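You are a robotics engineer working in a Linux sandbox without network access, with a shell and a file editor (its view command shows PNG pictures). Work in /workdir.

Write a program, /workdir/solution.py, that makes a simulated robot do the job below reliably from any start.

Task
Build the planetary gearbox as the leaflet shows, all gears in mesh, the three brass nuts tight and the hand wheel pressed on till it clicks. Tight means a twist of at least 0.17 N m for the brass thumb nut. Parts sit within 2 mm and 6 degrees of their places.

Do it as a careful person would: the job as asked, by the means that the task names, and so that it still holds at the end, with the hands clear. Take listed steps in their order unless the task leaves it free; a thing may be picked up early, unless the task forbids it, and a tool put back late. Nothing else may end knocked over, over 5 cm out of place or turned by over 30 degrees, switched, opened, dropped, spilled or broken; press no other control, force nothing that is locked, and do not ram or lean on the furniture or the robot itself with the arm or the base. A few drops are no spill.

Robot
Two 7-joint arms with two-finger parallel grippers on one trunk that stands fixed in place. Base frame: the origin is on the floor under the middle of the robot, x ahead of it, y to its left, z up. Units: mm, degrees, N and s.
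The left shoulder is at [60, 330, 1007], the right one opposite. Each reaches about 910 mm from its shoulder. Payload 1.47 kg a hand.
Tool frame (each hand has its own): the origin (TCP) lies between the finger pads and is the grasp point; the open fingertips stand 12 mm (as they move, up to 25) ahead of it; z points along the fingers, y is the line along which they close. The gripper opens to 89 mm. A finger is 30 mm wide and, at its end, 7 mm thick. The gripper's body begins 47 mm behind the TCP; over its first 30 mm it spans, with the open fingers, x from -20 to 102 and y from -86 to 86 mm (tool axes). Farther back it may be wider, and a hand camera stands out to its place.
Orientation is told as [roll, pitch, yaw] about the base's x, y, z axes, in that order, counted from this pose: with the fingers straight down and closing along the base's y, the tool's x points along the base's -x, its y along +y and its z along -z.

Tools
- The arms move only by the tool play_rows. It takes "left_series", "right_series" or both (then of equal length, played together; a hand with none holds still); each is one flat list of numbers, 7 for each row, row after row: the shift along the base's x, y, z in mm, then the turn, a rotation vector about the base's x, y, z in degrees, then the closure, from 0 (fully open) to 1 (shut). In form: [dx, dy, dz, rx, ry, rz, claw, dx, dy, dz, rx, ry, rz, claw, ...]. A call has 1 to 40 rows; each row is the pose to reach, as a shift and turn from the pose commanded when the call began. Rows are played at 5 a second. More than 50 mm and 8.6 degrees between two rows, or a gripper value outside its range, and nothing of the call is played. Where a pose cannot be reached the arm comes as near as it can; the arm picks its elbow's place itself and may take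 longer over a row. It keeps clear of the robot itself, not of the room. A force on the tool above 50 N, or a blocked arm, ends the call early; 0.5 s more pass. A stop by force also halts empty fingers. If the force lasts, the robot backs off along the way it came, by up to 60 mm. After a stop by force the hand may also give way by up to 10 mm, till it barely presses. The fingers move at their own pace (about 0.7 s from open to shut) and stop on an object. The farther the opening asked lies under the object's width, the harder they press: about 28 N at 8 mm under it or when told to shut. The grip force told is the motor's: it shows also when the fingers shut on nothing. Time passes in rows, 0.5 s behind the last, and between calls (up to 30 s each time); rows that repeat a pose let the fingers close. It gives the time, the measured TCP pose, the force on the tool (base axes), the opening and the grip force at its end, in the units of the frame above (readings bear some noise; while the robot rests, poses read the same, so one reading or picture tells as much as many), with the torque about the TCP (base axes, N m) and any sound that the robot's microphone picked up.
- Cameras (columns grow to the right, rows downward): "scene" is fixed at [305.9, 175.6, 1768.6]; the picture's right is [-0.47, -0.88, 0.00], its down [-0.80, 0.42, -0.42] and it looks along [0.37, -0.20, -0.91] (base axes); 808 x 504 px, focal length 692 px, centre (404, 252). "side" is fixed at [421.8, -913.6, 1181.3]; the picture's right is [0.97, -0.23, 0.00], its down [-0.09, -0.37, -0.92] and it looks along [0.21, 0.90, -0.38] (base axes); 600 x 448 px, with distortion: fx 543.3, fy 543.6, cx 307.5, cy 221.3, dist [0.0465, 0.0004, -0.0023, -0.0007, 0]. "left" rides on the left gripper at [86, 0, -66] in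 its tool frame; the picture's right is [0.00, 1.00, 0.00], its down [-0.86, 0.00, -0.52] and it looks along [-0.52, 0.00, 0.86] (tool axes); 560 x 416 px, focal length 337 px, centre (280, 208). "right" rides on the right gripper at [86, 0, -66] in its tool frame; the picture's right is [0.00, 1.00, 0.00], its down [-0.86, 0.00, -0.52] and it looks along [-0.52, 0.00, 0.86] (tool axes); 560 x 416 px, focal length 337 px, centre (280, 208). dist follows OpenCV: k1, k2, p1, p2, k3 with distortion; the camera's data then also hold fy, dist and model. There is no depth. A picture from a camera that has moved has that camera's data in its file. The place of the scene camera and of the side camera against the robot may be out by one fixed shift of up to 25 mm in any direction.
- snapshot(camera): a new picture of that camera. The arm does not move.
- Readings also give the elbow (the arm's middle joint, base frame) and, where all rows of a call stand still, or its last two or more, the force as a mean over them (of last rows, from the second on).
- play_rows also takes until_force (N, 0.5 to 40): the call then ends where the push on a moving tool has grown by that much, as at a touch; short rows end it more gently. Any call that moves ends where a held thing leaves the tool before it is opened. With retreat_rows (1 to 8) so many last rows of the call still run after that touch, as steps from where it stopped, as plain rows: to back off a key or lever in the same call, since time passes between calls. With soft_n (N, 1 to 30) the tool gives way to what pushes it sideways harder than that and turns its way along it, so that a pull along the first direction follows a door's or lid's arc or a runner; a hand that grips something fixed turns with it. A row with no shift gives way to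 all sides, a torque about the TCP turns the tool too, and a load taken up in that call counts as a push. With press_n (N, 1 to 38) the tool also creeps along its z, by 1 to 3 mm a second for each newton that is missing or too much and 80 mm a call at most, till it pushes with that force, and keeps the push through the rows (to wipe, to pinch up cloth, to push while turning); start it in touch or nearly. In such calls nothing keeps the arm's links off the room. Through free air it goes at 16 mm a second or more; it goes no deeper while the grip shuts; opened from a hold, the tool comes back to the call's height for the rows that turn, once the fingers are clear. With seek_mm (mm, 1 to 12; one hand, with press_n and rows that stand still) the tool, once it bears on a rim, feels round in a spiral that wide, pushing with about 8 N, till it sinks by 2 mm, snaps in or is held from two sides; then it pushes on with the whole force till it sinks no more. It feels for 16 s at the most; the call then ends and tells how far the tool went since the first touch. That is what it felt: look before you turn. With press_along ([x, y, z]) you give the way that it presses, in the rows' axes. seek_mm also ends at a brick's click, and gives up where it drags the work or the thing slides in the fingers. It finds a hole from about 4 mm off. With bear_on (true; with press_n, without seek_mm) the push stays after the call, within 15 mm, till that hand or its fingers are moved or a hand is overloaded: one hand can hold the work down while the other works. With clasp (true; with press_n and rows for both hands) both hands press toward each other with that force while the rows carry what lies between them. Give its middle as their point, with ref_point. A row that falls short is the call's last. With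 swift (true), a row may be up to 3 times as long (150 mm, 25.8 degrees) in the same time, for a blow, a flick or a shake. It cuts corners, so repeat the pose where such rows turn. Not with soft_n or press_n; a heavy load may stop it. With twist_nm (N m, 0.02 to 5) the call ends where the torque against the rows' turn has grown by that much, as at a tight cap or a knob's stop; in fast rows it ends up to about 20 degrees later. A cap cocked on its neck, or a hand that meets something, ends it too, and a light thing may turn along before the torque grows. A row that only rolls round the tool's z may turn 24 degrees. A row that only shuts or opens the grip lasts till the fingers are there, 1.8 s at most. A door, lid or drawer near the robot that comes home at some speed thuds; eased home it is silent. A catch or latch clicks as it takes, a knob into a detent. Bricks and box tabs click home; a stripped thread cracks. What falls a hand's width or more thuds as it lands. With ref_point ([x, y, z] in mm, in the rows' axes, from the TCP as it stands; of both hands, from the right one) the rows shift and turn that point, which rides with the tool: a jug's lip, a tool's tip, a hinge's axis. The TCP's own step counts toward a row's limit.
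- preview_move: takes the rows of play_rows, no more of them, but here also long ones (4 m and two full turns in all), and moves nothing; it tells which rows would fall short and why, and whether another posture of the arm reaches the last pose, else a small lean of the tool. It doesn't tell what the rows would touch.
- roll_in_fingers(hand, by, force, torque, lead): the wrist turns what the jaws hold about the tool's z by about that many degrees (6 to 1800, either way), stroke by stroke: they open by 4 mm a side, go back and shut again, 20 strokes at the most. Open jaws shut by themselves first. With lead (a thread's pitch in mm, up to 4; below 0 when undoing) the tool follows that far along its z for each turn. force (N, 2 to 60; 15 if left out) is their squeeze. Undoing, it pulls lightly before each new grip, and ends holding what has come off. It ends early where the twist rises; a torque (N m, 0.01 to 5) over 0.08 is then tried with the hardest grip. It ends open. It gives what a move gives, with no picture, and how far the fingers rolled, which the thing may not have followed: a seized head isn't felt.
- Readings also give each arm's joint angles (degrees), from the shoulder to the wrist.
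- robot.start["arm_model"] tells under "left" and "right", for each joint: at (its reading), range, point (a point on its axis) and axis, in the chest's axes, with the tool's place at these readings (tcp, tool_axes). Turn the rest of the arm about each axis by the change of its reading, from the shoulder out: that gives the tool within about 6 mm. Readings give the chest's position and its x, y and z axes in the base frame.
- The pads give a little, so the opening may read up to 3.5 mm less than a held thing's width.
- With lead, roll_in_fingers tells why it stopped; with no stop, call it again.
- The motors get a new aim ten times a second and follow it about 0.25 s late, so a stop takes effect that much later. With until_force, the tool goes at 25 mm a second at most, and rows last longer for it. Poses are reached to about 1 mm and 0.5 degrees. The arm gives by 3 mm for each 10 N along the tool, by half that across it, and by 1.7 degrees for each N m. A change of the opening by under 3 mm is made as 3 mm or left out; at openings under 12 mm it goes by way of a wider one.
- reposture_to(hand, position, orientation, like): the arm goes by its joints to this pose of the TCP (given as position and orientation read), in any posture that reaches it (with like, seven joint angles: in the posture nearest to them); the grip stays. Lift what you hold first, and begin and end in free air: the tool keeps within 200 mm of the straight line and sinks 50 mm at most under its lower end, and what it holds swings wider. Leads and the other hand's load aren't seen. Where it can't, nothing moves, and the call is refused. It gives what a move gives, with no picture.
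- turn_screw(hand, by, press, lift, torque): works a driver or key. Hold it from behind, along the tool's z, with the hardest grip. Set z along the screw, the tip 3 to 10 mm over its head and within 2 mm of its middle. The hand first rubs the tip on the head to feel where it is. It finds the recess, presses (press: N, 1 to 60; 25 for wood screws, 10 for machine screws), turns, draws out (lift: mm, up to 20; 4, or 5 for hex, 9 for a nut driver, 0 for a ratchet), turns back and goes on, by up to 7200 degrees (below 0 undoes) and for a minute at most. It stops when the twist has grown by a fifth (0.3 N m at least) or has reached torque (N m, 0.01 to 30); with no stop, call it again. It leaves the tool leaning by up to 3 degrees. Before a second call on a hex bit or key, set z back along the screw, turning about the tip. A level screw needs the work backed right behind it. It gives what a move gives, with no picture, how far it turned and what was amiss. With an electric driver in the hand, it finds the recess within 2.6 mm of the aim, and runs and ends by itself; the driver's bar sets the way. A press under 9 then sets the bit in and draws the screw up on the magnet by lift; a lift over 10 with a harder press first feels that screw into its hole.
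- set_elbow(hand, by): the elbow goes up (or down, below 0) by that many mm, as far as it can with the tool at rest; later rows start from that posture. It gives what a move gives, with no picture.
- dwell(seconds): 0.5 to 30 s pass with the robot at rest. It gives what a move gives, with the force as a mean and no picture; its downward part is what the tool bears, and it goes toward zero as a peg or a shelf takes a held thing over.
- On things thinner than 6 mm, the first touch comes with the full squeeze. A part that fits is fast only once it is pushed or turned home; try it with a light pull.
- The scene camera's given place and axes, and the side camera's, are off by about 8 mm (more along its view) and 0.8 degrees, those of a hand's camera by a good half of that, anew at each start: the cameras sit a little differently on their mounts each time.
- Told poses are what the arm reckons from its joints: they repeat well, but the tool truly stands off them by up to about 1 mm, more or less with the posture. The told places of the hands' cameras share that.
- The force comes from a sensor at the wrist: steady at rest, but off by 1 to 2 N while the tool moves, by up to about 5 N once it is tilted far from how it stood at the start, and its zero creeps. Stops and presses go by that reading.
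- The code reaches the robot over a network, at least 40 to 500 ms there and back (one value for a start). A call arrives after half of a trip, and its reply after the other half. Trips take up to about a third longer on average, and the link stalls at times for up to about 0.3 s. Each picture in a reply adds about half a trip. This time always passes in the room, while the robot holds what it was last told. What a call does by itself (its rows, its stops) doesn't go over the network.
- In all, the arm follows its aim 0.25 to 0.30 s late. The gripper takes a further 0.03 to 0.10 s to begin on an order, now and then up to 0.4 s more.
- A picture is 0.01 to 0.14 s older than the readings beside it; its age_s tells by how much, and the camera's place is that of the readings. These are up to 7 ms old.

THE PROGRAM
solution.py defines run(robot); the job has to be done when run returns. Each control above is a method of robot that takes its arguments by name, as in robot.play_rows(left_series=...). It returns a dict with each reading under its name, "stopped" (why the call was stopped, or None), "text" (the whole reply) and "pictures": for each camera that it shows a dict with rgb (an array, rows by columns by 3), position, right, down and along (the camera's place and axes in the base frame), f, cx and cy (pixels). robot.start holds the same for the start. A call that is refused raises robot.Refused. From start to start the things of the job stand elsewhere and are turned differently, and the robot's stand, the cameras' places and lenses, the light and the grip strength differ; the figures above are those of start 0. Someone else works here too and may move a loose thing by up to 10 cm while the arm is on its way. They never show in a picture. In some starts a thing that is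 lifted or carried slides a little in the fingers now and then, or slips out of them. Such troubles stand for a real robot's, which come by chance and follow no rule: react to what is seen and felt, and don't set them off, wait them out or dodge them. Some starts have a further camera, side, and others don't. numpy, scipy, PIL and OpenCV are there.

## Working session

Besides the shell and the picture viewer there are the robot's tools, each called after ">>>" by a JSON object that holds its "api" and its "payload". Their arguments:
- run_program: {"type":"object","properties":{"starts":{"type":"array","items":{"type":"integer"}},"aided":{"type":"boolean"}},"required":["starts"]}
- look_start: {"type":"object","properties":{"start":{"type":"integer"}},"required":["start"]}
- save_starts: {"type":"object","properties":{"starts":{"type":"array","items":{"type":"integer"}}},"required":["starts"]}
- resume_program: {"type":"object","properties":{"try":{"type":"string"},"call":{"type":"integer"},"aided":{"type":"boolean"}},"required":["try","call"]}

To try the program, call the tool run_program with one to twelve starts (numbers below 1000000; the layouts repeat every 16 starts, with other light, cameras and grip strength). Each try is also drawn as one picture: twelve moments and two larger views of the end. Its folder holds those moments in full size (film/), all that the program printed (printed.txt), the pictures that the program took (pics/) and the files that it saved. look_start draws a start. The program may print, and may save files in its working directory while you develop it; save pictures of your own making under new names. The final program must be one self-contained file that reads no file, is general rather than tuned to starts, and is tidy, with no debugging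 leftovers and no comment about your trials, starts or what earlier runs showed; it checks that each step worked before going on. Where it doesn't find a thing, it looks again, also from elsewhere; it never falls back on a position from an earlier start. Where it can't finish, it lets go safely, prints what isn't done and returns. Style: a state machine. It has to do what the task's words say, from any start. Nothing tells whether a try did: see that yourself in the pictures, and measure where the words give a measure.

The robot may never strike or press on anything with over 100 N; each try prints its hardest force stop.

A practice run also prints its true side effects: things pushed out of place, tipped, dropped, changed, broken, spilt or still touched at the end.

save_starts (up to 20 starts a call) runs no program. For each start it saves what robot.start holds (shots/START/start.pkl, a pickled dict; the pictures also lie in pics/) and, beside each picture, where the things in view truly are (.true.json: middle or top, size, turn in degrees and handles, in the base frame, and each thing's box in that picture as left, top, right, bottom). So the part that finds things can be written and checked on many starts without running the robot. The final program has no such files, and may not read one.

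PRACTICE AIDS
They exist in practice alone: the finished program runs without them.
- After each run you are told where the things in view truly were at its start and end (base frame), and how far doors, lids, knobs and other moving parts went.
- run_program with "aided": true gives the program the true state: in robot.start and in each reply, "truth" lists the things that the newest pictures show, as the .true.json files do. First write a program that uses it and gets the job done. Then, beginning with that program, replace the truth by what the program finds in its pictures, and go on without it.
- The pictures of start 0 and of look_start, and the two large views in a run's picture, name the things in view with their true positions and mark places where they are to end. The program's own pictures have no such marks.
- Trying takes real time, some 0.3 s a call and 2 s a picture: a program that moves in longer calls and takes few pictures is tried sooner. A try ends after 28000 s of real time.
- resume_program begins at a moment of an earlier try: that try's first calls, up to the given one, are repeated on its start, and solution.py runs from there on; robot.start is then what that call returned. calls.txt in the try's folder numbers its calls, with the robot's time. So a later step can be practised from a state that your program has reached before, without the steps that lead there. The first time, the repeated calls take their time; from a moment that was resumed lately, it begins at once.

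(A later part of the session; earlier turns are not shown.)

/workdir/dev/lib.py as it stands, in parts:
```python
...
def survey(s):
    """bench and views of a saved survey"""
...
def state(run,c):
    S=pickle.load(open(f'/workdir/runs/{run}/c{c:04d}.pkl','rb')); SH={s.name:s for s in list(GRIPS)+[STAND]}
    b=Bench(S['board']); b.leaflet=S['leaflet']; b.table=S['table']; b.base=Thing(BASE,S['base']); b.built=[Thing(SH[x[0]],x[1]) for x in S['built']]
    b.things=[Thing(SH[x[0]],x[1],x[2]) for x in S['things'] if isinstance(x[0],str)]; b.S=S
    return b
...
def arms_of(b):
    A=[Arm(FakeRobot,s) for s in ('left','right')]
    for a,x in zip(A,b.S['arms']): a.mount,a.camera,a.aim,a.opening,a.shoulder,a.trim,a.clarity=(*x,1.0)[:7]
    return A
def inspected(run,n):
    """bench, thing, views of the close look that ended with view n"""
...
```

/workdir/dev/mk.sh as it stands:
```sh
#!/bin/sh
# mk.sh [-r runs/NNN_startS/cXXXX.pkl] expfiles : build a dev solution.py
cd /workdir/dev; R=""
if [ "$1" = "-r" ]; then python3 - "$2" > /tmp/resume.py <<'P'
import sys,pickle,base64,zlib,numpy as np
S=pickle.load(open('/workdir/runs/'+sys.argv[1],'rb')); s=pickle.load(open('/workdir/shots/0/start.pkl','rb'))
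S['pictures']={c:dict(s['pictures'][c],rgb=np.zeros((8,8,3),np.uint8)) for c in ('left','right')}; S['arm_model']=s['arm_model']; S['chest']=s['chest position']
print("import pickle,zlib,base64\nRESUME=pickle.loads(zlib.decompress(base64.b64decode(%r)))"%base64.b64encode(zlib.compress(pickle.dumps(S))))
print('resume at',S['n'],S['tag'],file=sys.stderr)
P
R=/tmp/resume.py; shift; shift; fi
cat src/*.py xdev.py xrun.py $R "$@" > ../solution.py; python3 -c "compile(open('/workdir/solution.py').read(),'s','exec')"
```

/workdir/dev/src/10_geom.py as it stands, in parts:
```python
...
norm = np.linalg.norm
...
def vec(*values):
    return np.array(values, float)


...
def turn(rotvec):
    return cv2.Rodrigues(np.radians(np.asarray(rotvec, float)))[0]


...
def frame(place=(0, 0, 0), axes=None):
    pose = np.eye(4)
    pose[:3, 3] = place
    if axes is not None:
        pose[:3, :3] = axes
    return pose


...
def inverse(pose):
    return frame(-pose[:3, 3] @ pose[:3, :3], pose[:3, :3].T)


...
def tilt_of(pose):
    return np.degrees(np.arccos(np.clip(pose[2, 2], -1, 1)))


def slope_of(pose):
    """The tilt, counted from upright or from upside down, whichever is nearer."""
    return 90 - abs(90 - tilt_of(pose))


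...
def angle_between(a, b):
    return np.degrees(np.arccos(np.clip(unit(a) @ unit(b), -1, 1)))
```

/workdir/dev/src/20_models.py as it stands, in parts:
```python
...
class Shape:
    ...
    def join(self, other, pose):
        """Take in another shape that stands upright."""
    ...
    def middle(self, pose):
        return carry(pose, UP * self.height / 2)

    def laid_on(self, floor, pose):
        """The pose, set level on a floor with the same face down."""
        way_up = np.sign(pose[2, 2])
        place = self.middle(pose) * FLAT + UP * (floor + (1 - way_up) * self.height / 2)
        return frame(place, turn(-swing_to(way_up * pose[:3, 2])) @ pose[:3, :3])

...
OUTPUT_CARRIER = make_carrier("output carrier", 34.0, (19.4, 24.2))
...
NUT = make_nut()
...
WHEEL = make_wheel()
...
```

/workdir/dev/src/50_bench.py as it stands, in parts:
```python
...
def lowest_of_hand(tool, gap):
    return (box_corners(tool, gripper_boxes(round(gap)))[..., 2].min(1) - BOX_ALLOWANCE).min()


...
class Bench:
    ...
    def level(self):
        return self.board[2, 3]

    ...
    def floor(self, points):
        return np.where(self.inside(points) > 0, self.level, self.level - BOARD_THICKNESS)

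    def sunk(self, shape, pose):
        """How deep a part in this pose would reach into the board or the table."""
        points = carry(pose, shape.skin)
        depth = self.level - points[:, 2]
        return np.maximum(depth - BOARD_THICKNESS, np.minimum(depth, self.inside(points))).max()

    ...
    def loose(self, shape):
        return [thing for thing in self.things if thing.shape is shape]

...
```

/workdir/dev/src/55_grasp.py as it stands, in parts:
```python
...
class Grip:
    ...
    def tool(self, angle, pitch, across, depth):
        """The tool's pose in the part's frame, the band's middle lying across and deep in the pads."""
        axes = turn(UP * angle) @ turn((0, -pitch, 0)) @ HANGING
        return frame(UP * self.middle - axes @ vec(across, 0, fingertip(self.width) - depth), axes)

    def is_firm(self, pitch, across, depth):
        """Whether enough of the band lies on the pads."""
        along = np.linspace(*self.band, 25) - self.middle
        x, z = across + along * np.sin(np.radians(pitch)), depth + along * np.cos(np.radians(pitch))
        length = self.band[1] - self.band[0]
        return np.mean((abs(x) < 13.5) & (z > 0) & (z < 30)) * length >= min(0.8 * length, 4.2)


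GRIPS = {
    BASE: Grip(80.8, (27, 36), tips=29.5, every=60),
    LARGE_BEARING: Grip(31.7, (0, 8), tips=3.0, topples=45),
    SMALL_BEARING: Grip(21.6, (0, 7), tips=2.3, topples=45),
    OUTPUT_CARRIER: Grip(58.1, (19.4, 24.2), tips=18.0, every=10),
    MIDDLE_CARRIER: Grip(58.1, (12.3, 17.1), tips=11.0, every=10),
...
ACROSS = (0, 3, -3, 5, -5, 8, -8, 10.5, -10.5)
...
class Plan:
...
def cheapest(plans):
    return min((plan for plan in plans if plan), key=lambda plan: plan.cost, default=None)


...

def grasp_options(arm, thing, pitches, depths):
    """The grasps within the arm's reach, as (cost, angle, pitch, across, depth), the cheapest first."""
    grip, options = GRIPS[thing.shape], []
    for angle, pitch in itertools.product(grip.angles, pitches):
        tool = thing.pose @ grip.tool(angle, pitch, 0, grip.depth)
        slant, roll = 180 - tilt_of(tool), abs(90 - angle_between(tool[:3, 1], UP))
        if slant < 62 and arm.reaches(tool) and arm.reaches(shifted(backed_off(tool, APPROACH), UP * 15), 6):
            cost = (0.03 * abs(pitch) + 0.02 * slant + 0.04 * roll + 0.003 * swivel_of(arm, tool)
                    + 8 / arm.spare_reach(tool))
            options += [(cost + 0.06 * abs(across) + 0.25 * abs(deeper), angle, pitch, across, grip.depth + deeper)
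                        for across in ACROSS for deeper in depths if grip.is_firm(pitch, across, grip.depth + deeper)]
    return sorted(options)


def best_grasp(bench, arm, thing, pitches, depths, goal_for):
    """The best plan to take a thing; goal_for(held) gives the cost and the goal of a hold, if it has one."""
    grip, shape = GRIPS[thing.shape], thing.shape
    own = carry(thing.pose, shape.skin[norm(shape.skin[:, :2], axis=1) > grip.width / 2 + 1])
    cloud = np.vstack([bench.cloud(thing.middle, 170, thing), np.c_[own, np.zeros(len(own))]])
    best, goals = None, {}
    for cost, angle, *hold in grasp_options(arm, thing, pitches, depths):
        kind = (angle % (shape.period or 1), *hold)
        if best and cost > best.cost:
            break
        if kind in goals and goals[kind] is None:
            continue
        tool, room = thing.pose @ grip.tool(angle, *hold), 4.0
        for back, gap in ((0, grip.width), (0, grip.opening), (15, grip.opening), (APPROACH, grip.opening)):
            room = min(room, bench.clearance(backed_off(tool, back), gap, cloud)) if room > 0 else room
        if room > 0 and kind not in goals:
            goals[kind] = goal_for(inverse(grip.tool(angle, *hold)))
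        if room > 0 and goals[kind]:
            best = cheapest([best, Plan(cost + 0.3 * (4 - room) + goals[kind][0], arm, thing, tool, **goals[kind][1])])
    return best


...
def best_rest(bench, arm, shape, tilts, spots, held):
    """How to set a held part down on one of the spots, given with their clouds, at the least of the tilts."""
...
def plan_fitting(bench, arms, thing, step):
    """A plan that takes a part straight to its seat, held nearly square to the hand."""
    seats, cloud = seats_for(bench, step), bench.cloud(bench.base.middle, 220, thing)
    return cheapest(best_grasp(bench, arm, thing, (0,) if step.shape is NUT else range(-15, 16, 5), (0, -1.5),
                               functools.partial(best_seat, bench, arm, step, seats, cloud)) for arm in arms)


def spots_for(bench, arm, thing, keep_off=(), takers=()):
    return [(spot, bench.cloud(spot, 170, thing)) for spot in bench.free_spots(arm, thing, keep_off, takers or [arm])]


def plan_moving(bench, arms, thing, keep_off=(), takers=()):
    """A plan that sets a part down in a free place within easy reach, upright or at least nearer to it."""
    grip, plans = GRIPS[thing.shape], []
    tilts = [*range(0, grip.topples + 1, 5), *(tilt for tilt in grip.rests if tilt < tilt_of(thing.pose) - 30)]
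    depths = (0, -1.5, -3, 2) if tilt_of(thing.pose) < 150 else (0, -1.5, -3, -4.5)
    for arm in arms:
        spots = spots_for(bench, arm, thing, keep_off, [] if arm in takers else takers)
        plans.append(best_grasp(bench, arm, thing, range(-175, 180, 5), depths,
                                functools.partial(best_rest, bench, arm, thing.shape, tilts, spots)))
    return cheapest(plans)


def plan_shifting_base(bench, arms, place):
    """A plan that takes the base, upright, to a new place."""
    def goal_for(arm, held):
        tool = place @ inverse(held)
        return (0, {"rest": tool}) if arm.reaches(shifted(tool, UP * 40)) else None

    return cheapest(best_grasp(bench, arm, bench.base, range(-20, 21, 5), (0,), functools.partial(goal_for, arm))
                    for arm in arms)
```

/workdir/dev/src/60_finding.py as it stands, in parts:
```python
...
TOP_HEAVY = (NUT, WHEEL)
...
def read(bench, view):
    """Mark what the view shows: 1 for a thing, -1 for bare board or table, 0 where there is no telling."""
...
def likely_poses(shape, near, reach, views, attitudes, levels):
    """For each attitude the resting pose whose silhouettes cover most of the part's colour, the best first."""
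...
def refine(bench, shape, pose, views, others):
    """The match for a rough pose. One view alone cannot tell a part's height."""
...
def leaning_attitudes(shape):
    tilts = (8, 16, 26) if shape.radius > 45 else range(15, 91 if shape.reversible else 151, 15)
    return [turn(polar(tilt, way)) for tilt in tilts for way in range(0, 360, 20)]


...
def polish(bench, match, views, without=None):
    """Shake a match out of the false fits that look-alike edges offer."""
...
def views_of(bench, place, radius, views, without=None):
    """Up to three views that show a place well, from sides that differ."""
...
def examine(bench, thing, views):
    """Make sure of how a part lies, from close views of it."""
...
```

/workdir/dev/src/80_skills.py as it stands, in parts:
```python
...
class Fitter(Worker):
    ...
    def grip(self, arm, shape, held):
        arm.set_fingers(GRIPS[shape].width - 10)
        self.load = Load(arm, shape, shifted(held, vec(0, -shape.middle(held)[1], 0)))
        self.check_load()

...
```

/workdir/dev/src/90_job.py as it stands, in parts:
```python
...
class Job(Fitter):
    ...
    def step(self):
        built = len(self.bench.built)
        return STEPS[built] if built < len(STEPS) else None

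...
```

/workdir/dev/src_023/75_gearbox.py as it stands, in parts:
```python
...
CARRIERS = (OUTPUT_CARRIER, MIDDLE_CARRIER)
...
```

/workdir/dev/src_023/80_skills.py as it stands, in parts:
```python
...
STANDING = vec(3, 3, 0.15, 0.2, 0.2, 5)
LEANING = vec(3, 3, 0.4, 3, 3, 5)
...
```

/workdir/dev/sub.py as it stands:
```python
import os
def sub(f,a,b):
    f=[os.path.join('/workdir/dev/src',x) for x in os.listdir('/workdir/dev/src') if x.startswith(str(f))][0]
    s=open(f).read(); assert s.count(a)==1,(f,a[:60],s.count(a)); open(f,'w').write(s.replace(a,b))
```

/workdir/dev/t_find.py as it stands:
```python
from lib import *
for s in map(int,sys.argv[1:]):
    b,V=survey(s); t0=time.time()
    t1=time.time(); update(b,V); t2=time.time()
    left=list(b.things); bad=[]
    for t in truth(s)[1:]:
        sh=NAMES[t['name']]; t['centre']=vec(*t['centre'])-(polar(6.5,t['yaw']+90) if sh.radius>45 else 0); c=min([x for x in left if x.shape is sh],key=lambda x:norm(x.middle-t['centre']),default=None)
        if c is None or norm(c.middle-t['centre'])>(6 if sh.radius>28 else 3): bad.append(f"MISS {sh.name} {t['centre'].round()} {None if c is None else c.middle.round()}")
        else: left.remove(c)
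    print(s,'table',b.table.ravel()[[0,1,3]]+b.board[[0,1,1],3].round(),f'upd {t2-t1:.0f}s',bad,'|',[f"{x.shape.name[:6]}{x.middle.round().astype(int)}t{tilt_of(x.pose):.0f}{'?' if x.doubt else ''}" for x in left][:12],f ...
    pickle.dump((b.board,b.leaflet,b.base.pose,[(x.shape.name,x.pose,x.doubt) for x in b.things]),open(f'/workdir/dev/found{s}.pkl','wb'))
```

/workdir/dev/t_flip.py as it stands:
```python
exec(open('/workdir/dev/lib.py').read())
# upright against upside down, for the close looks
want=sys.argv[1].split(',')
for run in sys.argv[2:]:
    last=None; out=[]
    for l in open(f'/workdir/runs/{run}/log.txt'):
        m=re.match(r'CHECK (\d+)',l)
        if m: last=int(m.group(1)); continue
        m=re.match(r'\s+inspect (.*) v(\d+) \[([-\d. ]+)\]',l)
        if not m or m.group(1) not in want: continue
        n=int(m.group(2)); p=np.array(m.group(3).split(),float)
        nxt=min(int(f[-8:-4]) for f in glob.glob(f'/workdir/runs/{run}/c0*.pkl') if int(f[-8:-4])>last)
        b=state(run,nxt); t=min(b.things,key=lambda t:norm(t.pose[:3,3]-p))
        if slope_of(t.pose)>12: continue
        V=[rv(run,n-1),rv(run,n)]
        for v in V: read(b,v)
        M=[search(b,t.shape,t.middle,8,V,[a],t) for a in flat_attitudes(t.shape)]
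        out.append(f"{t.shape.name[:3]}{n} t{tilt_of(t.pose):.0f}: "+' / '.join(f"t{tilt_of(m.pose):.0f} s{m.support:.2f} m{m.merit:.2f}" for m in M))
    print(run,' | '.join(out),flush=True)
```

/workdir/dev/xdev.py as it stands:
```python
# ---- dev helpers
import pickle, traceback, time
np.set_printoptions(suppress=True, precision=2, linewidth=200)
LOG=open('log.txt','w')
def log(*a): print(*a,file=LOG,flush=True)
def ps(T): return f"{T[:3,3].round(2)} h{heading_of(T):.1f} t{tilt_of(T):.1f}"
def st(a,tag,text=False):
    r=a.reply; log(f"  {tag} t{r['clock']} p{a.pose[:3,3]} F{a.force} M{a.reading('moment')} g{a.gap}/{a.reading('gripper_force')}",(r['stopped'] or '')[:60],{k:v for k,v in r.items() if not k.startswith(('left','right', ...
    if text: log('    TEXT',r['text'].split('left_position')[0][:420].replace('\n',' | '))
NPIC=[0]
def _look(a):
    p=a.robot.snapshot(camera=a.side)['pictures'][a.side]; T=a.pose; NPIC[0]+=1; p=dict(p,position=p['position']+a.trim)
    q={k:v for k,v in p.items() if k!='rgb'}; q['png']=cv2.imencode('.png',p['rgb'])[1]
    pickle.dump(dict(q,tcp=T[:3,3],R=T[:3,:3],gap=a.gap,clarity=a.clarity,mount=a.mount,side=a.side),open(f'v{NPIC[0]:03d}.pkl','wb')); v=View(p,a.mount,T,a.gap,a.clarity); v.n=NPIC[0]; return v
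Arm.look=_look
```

```bash
cd /workdir/dev; cat > /tmp/e.py <<'E'
from sub import sub
sub(55,"else (0, -1.5, -3, -4.5)","else (-1.5, -3, -4.2)")
E
PYTHONPATH=. python3 /tmp/e.py; ./py <<'E'
import time
def hs(h): return f"{h[:3,3].round(2)} p{np.degrees(np.arctan2(h[0,2],-h[2,2])):.1f}"
b=state('023_start62',510); A=arms_of(b)
w=b.loose(WHEEL)[0]; print(ps(w.pose))
for place in (w.middle, vec(480,-100,0)):
    fl=float(b.floor(place))
    w.pose=WHEEL.laid_on(fl,frame(place,turn((180,0,0)))); t=time.time()
    p=plan_moving(b,A,w); print(ps(w.pose),p and (p.arm.side,round(p.cost,2),round(180-tilt_of(p.tool)),ps(p.rest@inverse(p.tool)@w.pose)),round(time.time()-t,1))
for run,n in (('023_start58',191),('023_start63',168),('022_start37',180),('022_start42',199),('022_start47',175)):
    b,t,V=inspected(run,n); A=arms_of(b); r=examine(b,t,V); p=plan_moving(b,A,t); print(run,r,ps(t.pose),p and (p.arm.side,round(p.cost,2),round(180-tilt_of(p.tool)),hs(inverse(p.tool)@t.pose),ps(p.rest@inverse(p.tool)@t.pose),round(180-tilt_of(p.rest))))
# which holds work at all
g=GRIPS[NUT]; P=NUT.laid_on(0,frame(axes=turn((180,0,0))))
for pitch in range(115,180,5):
    out=[]
    for ac in ACROSS:
        for d in (-1.5,-3,-4.2):
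            T=g.tool(0,pitch,ac,g.depth+d)
            if g.is_firm(pitch,ac,g.depth+d) and min(lowest_of_hand(P@T,x) for x in (g.width,g.opening))>0:
                r=best_rest(b,A[1],NUT,[0,5,10,40,50,90,100],spots_for(b,A[1],t),inverse(T))
                out.append(f"{ac}/{d}:"+(f"{tilt_of(r[1]['rest']@inverse(T)):.0f}s{180-tilt_of(r[1]['rest']):.0f}" if r else '-'))
    print(pitch,*out)
E
```

```text
[618.81 204.7  753.3 ] h121.5 t0.0
[618.81 204.7  772.8 ] h0.0 t180.0 ('left', np.float64(14.14), 25, '[615.62 183.02 778.5 ] h-118.8 t90.0') 0.9
[ 480.  -100.   758.8] h0.0 t180.0 ('left', np.float64(14.21), 25, '[598.82 129.14 778.49] h-36.4 t90.0') 3.5
023_start58 True [ 633.89 -323.    753.8 ] h93.7 t180.0 ('right', np.float64(13.85), 55, '[-2.68  0.   19.84] p-125.0', '[ 704.89 -230.9   767.75] h-36.9 t100.0', 25)
023_start63 True [515.32  27.53 753.9 ] h66.6 t180.0 ('left', np.float64(13.86), 55, '[-2.68 -0.   19.84] p-125.0', '[602.44  36.2  767.87] h-104.1 t100.0', 25)
022_start37 True [ 518.14 -247.92  753.9 ] h-75.4 t180.0 ('left', np.float64(13.8), 55, '[-2.68 -0.   19.84] p-125.0', '[709.79 151.67 767.84] h-75.9 t100.0', 25)
022_start42 True [ 633.96 -323.4   753.6 ] h161.4 t180.0 ('right', np.float64(13.84), 55, '[-2.68  0.   19.84] p-125.0', '[ 705.4  -231.69  767.55] h-37.0 t100.0', 25)
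022_start47 True [513.68  26.36 753.9 ] h64.4 t180.0 ('right', np.float64(13.85), 55, '[-2.68  0.   19.84] p-125.0', '[595.    35.27 767.87] h33.7 t100.0', 25)
115
120
125
130
135
140
145 10.5/-3:- 10.5/-4.2:-
150 8/-4.2:- 10.5/-3:- 10.5/-4.2:-
155 8/-4.2:- 10.5/-3:- 10.5/-4.2:-
160 5/-4.2:- 8/-3:- 8/-4.2:- 10.5/-3:- 10.5/-4.2:-
165 0/-4.2:100s65 3/-4.2:- 5/-3:- 5/-4.2:- 8/-3:- 8/-4.2:- 10.5/-1.5:- 10.5/-3:- 10.5/-4.2:-
170 0/-3:- 0/-4.2:- 3/-3:- 3/-4.2:- -3/-4.2:- 5/-3:- 5/-4.2:- -5/-4.2:- 8/-1.5:- 8/-3:- 8/-4.2:- -8/-4.2:- 10.5/-1.5:- 10.5/-3:- 10.5/-4.2:-
175 0/-1.5:- 0/-3:- 0/-4.2:- 3/-1.5:- 3/-3:- 3/-4.2:- -3/-3:- -3/-4.2:- 5/-1.5:- 5/-3:- 5/-4.2:- -5/-3:- -5/-4.2:- 8/-1.5:- 8/-3:- 8/-4.2:- -8/-3:- -8/-4.2:- 10.5/-1.5:- 10.5/-3:- 10.5/-4.2:- -10.5/-3:- -10.5/-4.2:-
```

```bash
cd /workdir/dev; ./py <<'E'
b,t,V=inspected('023_start63',168); A=arms_of(b)
g=GRIPS[NUT]; P=NUT.laid_on(0,frame(axes=turn((180,0,0)))); S=spots_for(b,A[1],t)
for pitch in range(-115,-180,-5):
    out=[]
    for ac in ACROSS+(-12,):
        for d in (-1.5,-3,-3.6,-4.2):
            T=g.tool(0,pitch,ac,g.depth+d); lo=min(lowest_of_hand(P@T,x) for x in (g.width,g.opening))
            if g.is_firm(pitch,ac,g.depth+d) and lo>0:
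                r=best_rest(b,A[1],NUT,[0,5,10,40,50,90,100],S,inverse(T))
                if r: out.append(f"{ac}/{d}:"+f"{tilt_of(r[1]['rest']@inverse(T)):.0f}s{180-tilt_of(r[1]['rest']):.0f}c{lo:.1f}")
    print(pitch,*out)
E
```

```text
-115 -12/-1.5:90s25c0.1 -12/-3:90s25c0.7 -12/-3.6:90s25c0.9 -12/-4.2:90s25c1.2
-120 -10.5/-4.2:90s30c0.0 -12/-3:100s20c0.7 -12/-3.6:90s30c1.0 -12/-4.2:90s30c1.3
-125 -10.5/-4.2:100s25c0.3 -12/-3:100s25c0.8 -12/-3.6:100s25c1.1 -12/-4.2:100s25c1.5
-130 -10.5/-3.6:100s30c0.1 -10.5/-4.2:100s30c0.5 -12/-3:100s30c0.9 -12/-3.6:100s30c1.3 -12/-4.2:100s30c1.7
-135 -10.5/-4.2:100s35c0.8
-140
-145
-150
-155
-160
-165
-170
-175
```

```bash
cd /workdir/dev; cat > /tmp/e.py <<'E'
from sub import sub
sub(55,'''def grasp_options(arm, thing, pitches, depths):''','''def grasp_options(arm, thing, pitches, offsets):''')
sub(55,'''                        for across in ACROSS for deeper in depths if grip.is_firm(pitch, across, grip.depth + deeper)]''',
'''                        for across, deeper in itertools.product(*offsets)
                        if grip.is_firm(pitch, across, grip.depth + deeper)]''')
sub(55,'''def best_grasp(bench, arm, thing, pitches, depths, goal_for):
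    """The best plan to take a thing; goal_for(held) gives the cost and the goal of a hold, if it has one."""''',
'''def best_grasp(bench, arm, thing, pitches, offsets, goal_for):
    """The best plan to take a thing, at one of the pitches and of the offsets across and into the pads.

    goal_for(held) gives the cost and the goal of a hold, if it has one.
    """''')
sub(55,"grasp_options(arm, thing, pitches, depths):\n        kind","grasp_options(arm, thing, pitches, offsets):\n        kind")
sub(55,'''    return cheapest(best_grasp(bench, arm, thing, (0,) if step.shape is NUT else range(-15, 16, 5), (0, -1.5),
''','''    pitches = (0,) if step.shape is NUT else range(-15, 16, 5)
    return cheapest(best_grasp(bench, arm, thing, pitches, (ACROSS, (0, -1.5)),
''')
sub(55,'''    depths = (0, -1.5, -3, 2) if tilt_of(thing.pose) < 150 else (-1.5, -3, -4.2)
''','''    offsets = (ACROSS, (0, -1.5, -3, 2)) if tilt_of(thing.pose) < 150 else (ACROSS + (12, -12), (-1.5, -3, -4.2))
''')
sub(55,"range(-175, 180, 5), depths,","range(-175, 180, 5), offsets,")
sub(55,'''    return cheapest(best_grasp(bench, arm, bench.base, range(-20, 21, 5), (0,), functools.partial(goal_for, arm))
                    for arm in arms)''','''    return cheapest(best_grasp(bench, arm, bench.base, range(-20, 21, 5), (ACROSS, (0,)),
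                               functools.partial(goal_for, arm)) for arm in arms)''')
E
PYTHONPATH=. python3 /tmp/e.py; ./py <<'E'
import time
def hs(h): return f"{h[:3,3].round(2)} p{np.degrees(np.arctan2(h[0,2],-h[2,2])):.1f}"
b=state('023_start62',510); A=arms_of(b)
w=b.loose(WHEEL)[0]; print(ps(w.pose))
for place in (w.middle, vec(480,-100,0)):
    fl=float(b.floor(place))
    w.pose=WHEEL.laid_on(fl,frame(place,turn((180,0,0)))); t=time.time()
    p=plan_moving(b,A,w); print(ps(w.pose),p and (p.arm.side,round(p.cost,2),round(180-tilt_of(p.tool)),hs(inverse(p.tool)@w.pose),ps(p.rest@inverse(p.tool)@w.pose)),round(time.time()-t,1))
for run,n in (('023_start58',191),('023_start63',168),('022_start37',180),('022_start42',199),('022_start47',175)):
    b,t,V=inspected(run,n); A=arms_of(b); r=examine(b,t,V); p=plan_moving(b,A,t); print(run,r,ps(t.pose),p and (p.arm.side,round(p.cost,2),round(180-tilt_of(p.tool)),hs(inverse(p.tool)@t.pose),ps(p.rest@inverse(p.tool)@t.pose),round(180-tilt_of(p.rest))))
E
(python3 t_find.py 0 1 2 3 4 5 6 7 > /tmp/f1.txt 2>&1 & python3 t_find.py 8 9 10 11 12 13 14 15 > /tmp/f2.txt 2>&1; wait); cat /tmp/f1.txt /tmp/f2.txt | cut -c1-330
```

```text
[618.81 204.7  753.3 ] h121.5 t0.0
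[618.81 204.7  772.8 ] h0.0 t180.0 ('right', np.float64(13.21), 60, '[ 0.86 -0.   14.12] p-120.0', '[ 698.94 -187.63  776.97] h118.4 t90.0') 1.4
[ 480.  -100.   758.8] h0.0 t180.0 ('left', np.float64(13.25), 50, '[-0.62  0.   12.  ] p-130.0', '[598.82 129.14 776.97] h-126.4 t90.0') 6.1
023_start58 True [ 633.89 -323.    753.8 ] h93.7 t180.0 ('right', np.float64(13.5), 60, '[-3.73  0.   19.34] p-120.0', '[ 704.89 -230.9   767.78] h-21.9 t100.0', 20)
023_start63 True [515.32  27.53 753.9 ] h66.6 t180.0 ('right', np.float64(13.48), 60, '[-3.73  0.   19.34] p-120.0', '[595.16  35.9  767.84] h-86.3 t100.0', 20)
022_start37 True [ 518.14 -247.92  753.9 ] h-75.4 t180.0 ('left', np.float64(13.39), 60, '[-3.73 -0.   19.34] p-120.0', '[709.79 151.67 767.84] h-75.9 t100.0', 20)
022_start42 True [ 633.96 -323.4   753.6 ] h161.4 t180.0 ('right', np.float64(13.5), 60, '[-3.73  0.   19.34] p-120.0', '[ 705.4  -231.69  767.58] h-22.0 t100.0', 20)
022_start47 True [513.68  26.36 753.9 ] h64.4 t180.0 ('right', np.float64(13.51), 60, '[-3.73  0.   19.34] p-120.0', '[595.    35.27 767.84] h-86.3 t100.0', 20)
0 table [ 512. -555.  413.] upd 47s [] | ['hand w[ 602 -427  750]t0', 'nut[ 831 -112  761]t0', 'nut[ 531 -107  747]t0', 'nut[ 542 -244  751]t43', 'stand[ 789 -205  764]t0']
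1 table [ 511. -605.  363.] upd 27s [] | ['hand w[ 684 -498  749]t0', 'nut[ 555 -158  761]t0', 'nut[ 596 -429  761]t0', 'nut[ 572 -371  761]t0']
2 table [ 510. -453.  515.] upd 235s ['MISS ring [776. 167. 763.] [725. 165. 763.]'] | ['ring[725 165 763]t0', 'hand w[ 634 -288  765]t2', 'nut[532  93 747]t0', 'nut[535  38 752]t88', 'nut[ 535 -136  752]t89', 'stand[ 787 -104  764]t0']
3 table [ 510. -605.  363.] upd 22s [] | ['hand w[ 639 -451  752]t11', 'nut[ 640 -387  761]t0', 'nut[807 -89 761]t0', 'nut[ 525 -109  747]t0', 'stand[ 788 -255  764]t0']
4 table [ 509. -655.  313.] upd 23s [] | ['hand w[ 702 -538  750]t0', 'nut[ 698 -340  761]t0', 'nut[ 569 -360  761]t0', 'nut[ 537 -409  747]t0', 'stand[ 787 -305  764]t0']
5 table [ 510. -505.  463.] upd 51s [] | ['hand w[ 655 -303  763]t0', 'nut[532  73 747]t0', 'nut[529   6 747]t0', 'stand[ 786 -156  764]t0', 'nut[ 518 -248  747]t180']
6 table [ 510. -656.  312.] upd 47s ['MISS output carrier [ 818. -287.  771.] [ 823. -286.  775.]'] | ['output[ 823 -286  775]t143', 'hand w[ 605 -480  763]t0', 'nut[ 721 -542  747]t0', 'nut[ 541 -135  749]t43', 'nut[ 623 -162  761]t0', 'stand[ 789 -306  764]t0']
7 table [ 510. -553.  415.] upd 42s [] | ['hand w[ 606 -360  764]t0', 'nut[ 603 -210  761]t0', 'nut[ 615 -257  761]t0', 'nut[ 533 -362  747]t0', 'stand[ 787 -205  764]t0', 'clutte[793  92 764]t0?']
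8 table [ 509. -553.  415.] upd 42s [] | ['hand w[ 643 -404  752]t9', 'nut[ 561 -246  761]t0', 'nut[ 593 -329  761]t0', 'nut[ 832 -271  761]t0', 'stand[ 788 -206  764]t0']
9 table [ 510. -438.  530.] upd 39s [] | ['hand w[ 674 -131  764]t0?', 'hand w[673 -69 764]t0', 'nut[618 -54 762]t0', 'nut[ 649 -331  748]t0', 'nut[ 536 -138  763]t1']
10 table [ 511. -455.  513.] upd 36s [] | ['hand w[ 595 -107  763]t0', 'nut[ 768 -319  747]t0', 'nut[ 577 -262  761]t0', 'nut[ 634 -325  747]t180', 'stand[ 789 -106  764]t0']
11 table [ 509. -555.  413.] upd 33s [] | ['hand w[ 537 -243  752]t21', 'nut[ 685 -158  760]t0', 'nut[ 667 -404  746]t0', 'nut[ 581 -368  760]t0', 'stand[ 788 -205  763]t0']
12 table [ 511. -556.  412.] upd 46s [] | ['hand w[ 687 -312  764]t0', 'nut[ 553 -367  761]t0', 'nut[529 -80 747]t0', 'nut[ 636 -416  747]t0']
13 table [ 510. -453.  515.] upd 24s ['MISS planet [538. 117. 752.] [539. 118. 760.]'] | ['hand w[ 647 -203  764]t0', 'nut[624 -71 761]t0', 'nut[571 -44 761]t0', 'planet[539 118 760]t88', 'nut[ 628 -303  747]t0']
14 table [ 508. -551.  417.] upd 57s [] | ['nut[ 723 -283  761]t0', 'nut[ 592 -330  761]t0', 'nut[525 -51 747]t0', 'hand w[ 529 -230  757]t45']
15 table [ 511. -654.  314.] upd 27s [] | ['hand w[ 656 -528  749]t0', 'nut[ 620 -436  760]t0', 'nut[ 540 -459  748]t40', 'stand[ 789 -304  763]t0', 'nut[515  27 746]t180']
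```

```bash
cd /workdir/dev; ./py <<'E'
b,V=survey(6); place=vec(820,-286,772)
W=views_of(b,place,30,V)
for att in (leaning_attitudes(OUTPUT_CARRIER),):
    for reach in (20,):
        poses=[]
        for pose in likely_poses(OUTPUT_CARRIER,place,reach,W,att,b.levels):
            if len(poses)<8 and all(angle_between(pose[:3,2],o[:3,2])>300/OUTPUT_CARRIER.size for o in poses): poses.append(pose)
        for p in poses:
            m=refine(b,OUTPUT_CARRIER,p,W,()); m2=polish(b,m,W)
            print(*[f"t{tilt_of(x.pose):.0f} {OUTPUT_CARRIER.middle(x.pose).round(1)} s{x.support:.2f} f{x.fill:.2f} m{x.merit:.2f} sunk{b.sunk(OUTPUT_CARRIER,x.pose):.1f} |" for x in (m,m2)])
E
grep -h "inspect output" ../runs/0{19,21,22,23}_*/log.txt | grep -v "t0.0$"; grep -l "inspect output.* t[1-9][0-9]" ../runs/0{19,21,22,23}_*/log.txt
```

```text
t143 [ 823.1 -286.   774.7] s0.73 f0.99 m2.94 sunk4.1 | t143 [ 823.1 -286.   774.7] s0.72 f0.99 m3.08 sunk2.3 |
t37 [ 818.3 -289.4  767. ] s0.75 f0.98 m2.97 sunk4.6 | t38 [ 818.4 -289.4  767. ] s0.75 f0.98 m2.97 sunk4.7 |
t145 [ 821.6 -286.   774.1] s0.52 f0.96 m2.53 sunk5.8 | t143 [ 823.1 -286.   774.8] s0.71 f0.99 m3.07 sunk2.3 |
t38 [ 818.4 -289.4  767. ] s0.75 f0.98 m2.97 sunk4.7 | t38 [ 818.4 -289.4  767. ] s0.75 f0.98 m2.97 sunk4.7 |
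t31 [ 816.2 -289.5  767.9] s0.36 f0.92 m2.39 sunk4.1 | t38 [ 818.4 -289.4  767. ] s0.75 f0.98 m2.97 sunk4.7 |
t38 [ 818.4 -289.4  767. ] s0.75 f0.98 m2.97 sunk4.7 | t38 [ 818.4 -289.4  767.1] s0.75 f0.98 m2.98 sunk4.6 |
t143 [ 823.1 -286.   774.7] s0.72 f0.99 m2.74 sunk6.5 | t143 [ 823.1 -286.   774.7] s0.72 f0.99 m2.97 sunk3.6 |
t25 [ 815.4 -290.1  768.3] s0.31 f0.87 m2.22 sunk3.9 | t38 [ 818.4 -289.4  767.1] s0.75 f0.98 m2.98 sunk4.6 |
  inspect output carrier v40 [ 812.52 -233.42  754.91] h21.7 t4.0
  inspect output carrier v37 [ 799.52 -275.17  756.01] h-12.7 t38.2
  inspect output carrier v41 [ 707.54 -280.28  752.45] h79.8 t0.3
  inspect output carrier v41 [ 811.35 -193.17  752.58] h-20.1 t0.3
  inspect output carrier v37 [ 803.69 -181.79  753.57] h121.2 t5.2
  inspect output carrier v57 [ 808.87 -293.39  755.68] h-8.6 t37.7
  inspect output carrier v20 [ 600.72 -117.    752.5 ] h113.9 t0.3
  inspect output carrier v45 [ 677.45 -198.55  752.21] h92.0 t0.7
  inspect output carrier v44 [811.35 -81.07 753.09] h26.4 t4.8
  inspect output carrier v48 [ 811.2  -234.74  753.1 ] h22.3 t3.7
  inspect output carrier v52 [ 659.53 -279.7   752.26] h99.1 t0.5
  inspect output carrier v37 [ 799.05 -277.37  755.37] h-131.2 t38.2
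  inspect output carrier v56 [ 809.97 -294.92  755.57] h-128.8 t37.8
  inspect output carrier v60 [ 732.55 -235.51  751.63] h13.2 t0.7
  inspect output carrier v44 [810.82 -80.24 752.9 ] h-93.1 t4.5
  inspect output carrier v48 [ 706.   -369.53  737.8 ] h161.8 t0.4
../runs/019_start3/log.txt
../runs/022_start38/log.txt
../runs/023_start51/log.txt
../runs/023_start54/log.txt
```

```bash
cd /workdir/dev; cat > /tmp/e.py <<'E'
from sub import sub
sub(60,'''    """The match for a pose that is nearly right. A part lies on the bench, not in it; on its face, it lies level."""''',
 '''    """The match for a pose that is nearly right; a part that stands on the board or the table stands level.

    Some parts look much the same either way up, but a nut does not sink into the bench, nor a carrier lie on its pins.
    """''')
sub(60,'''    match.merit -= 0.08 * max(bench.sunk(shape, match.pose) - 1.5, 0)
''','''    if shape in TOP_HEAVY:
        match.merit -= 0.08 * max(bench.sunk(shape, match.pose) - 1.5, 0)
    elif shape in CARRIERS and tilt_of(match.pose) > 90:
        match.merit -= 0.12
''')
sub(60,'''    if slope_of(match.pose) < 12 and abs(''','''    if lean_of(shape, match.pose) < 12 and abs(''')
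sub(60,"(slope_of(self.pose) if shape in TOP_HEAVY else tilt_of(self.pose)) < 0.1","lean_of(shape, self.pose) < 0.1")
sub(60,'''def best_heading(''','''def lean_of(shape, pose):
    """How far a part is tilted from the nearest way in which it lies flat."""
    tilt = tilt_of(pose)
    return min(tilt, 180 - tilt) if shape in TOP_HEAVY else tilt


def best_heading(''')
sub(10,'''def slope_of(pose):
    """The tilt, counted from upright or from upside down, whichever is nearer."""
    return 90 - abs(90 - tilt_of(pose))


''','')
sub(80,"slack = STANDING if slope_of(pose) < 1 else LEANING","slack = STANDING if lean_of(shape, pose) < 1 else LEANING")
sub(80,"and slope_of(pose) < 3:","and lean_of(shape, pose) < 3:")
E
PYTHONPATH=. python3 /tmp/e.py; sed -i 's/slope_of(t.pose)/lean_of(t.shape,t.pose)/' t_flip.py; cat > t_exam.py <<'E'
exec(open('/workdir/dev/lib.py').read())
# examine anew what was seen leaning, or is a nut or wheel; print where the outcome differs
for run in sys.argv[1:]:
    out=[]
    for l in open(f'/workdir/runs/{run}/log.txt'):
        m=re.match(r'\s+inspect (.*) v(\d+) \[([-\d. ]+)\] h\S+ t([\d.]+)',l)
        if not m or (float(m.group(4))<3 and m.group(1) not in ('nut','hand wheel')): continue
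        b,t,V=inspected(run,int(m.group(2))); old=t.pose; ok=examine(b,t,V)
        d=norm(t.shape.middle(old)-t.middle); a=angle_between(old[:3,2],t.pose[:3,2])
        out.append('.' if ok and d<0.8 and a<3 else f" {t.shape.name} v{m.group(2)} {ok} t{tilt_of(old):.0f}->{tilt_of(t.pose):.0f} d{(t.middle-t.shape.middle(old)).round(1)} ")
    print(run,''.join(out),flush=True)
E
(python3 t_exam.py $(cd ../runs; ls -d 023_*) > /tmp/f1.txt 2>&1 & (python3 t_find.py 6 9 14 11; python3 t_exam.py $(cd ../runs; ls -d 022_*)) > /tmp/f2.txt 2>&1; wait); cat /tmp/f1.txt /tmp/f2.txt | cut -c1-330
```

```text
023_start48 .......
023_start50 ...... nut v223 True t88->89 d[-0.2  0.2 -0.9] ..
023_start51 ......
023_start52 .......
023_start54 ........
023_start57 ...........
023_start58 .. nut v191 True t0->180 d[-0.4 -0.   4.1] 
023_start60 .......
023_start61 .........
023_start62 ........
023_start63 .........
6 table [ 510. -656.  312.] upd 44s [] | ['hand w[ 605 -480  763]t0', 'nut[ 721 -542  747]t0', 'nut[ 541 -135  749]t43', 'nut[ 623 -162  761]t0', 'stand[ 788 -306  764]t0']
9 table [ 510. -438.  530.] upd 40s [] | ['hand w[ 674 -131  764]t0?', 'hand w[673 -69 764]t0', 'nut[618 -54 762]t0', 'nut[ 649 -331  748]t0', 'nut[ 536 -138  763]t1']
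14 table [ 508. -551.  417.] upd 54s [] | ['nut[ 723 -283  761]t0', 'nut[ 592 -330  761]t0', 'nut[525 -51 747]t0', 'hand w[ 529 -230  757]t45']
11 table [ 509. -555.  413.] upd 37s [] | ['hand w[ 537 -243  752]t21', 'nut[ 685 -158  760]t0', 'nut[ 667 -404  746]t0', 'nut[ 581 -368  760]t0', 'stand[ 788 -205  763]t0']
022_start33 ......
022_start34 ....... nut v219 True t86->88 d[ 0.  -0.  -0.8] ...
022_start37 ..... nut v180 True t177->180 d[-0.6  0.4 -1.1] ...
022_start38 ...........
022_start39 .........
022_start40 ..........
022_start41 .. small bearing v153 True t82->87 d[ 0.6 -0.2  0.1]  small bearing v160 True t86->86 d[-0.7 -0.8 -2.1] ....
022_start42 .. nut v199 True t178->180 d[-0.5  0.5 -1.4] ....
022_start43 ......
022_start46 ......
022_start47 . nut v175 True t178->180 d[-0.   0.7 -1.1] .......
```

```bash
cd /workdir/dev
./mk.sh; python3 -m pyflakes <(cat src/*.py) 2>/dev/null | head; awk 'length>120{print FILENAME": "FNR}' src/*.py; df -h /workdir | tail -1; du -sh ../runs
```

```text
/dev/vda        252G  6.2G   75G   8% /
4.8G	../runs
```

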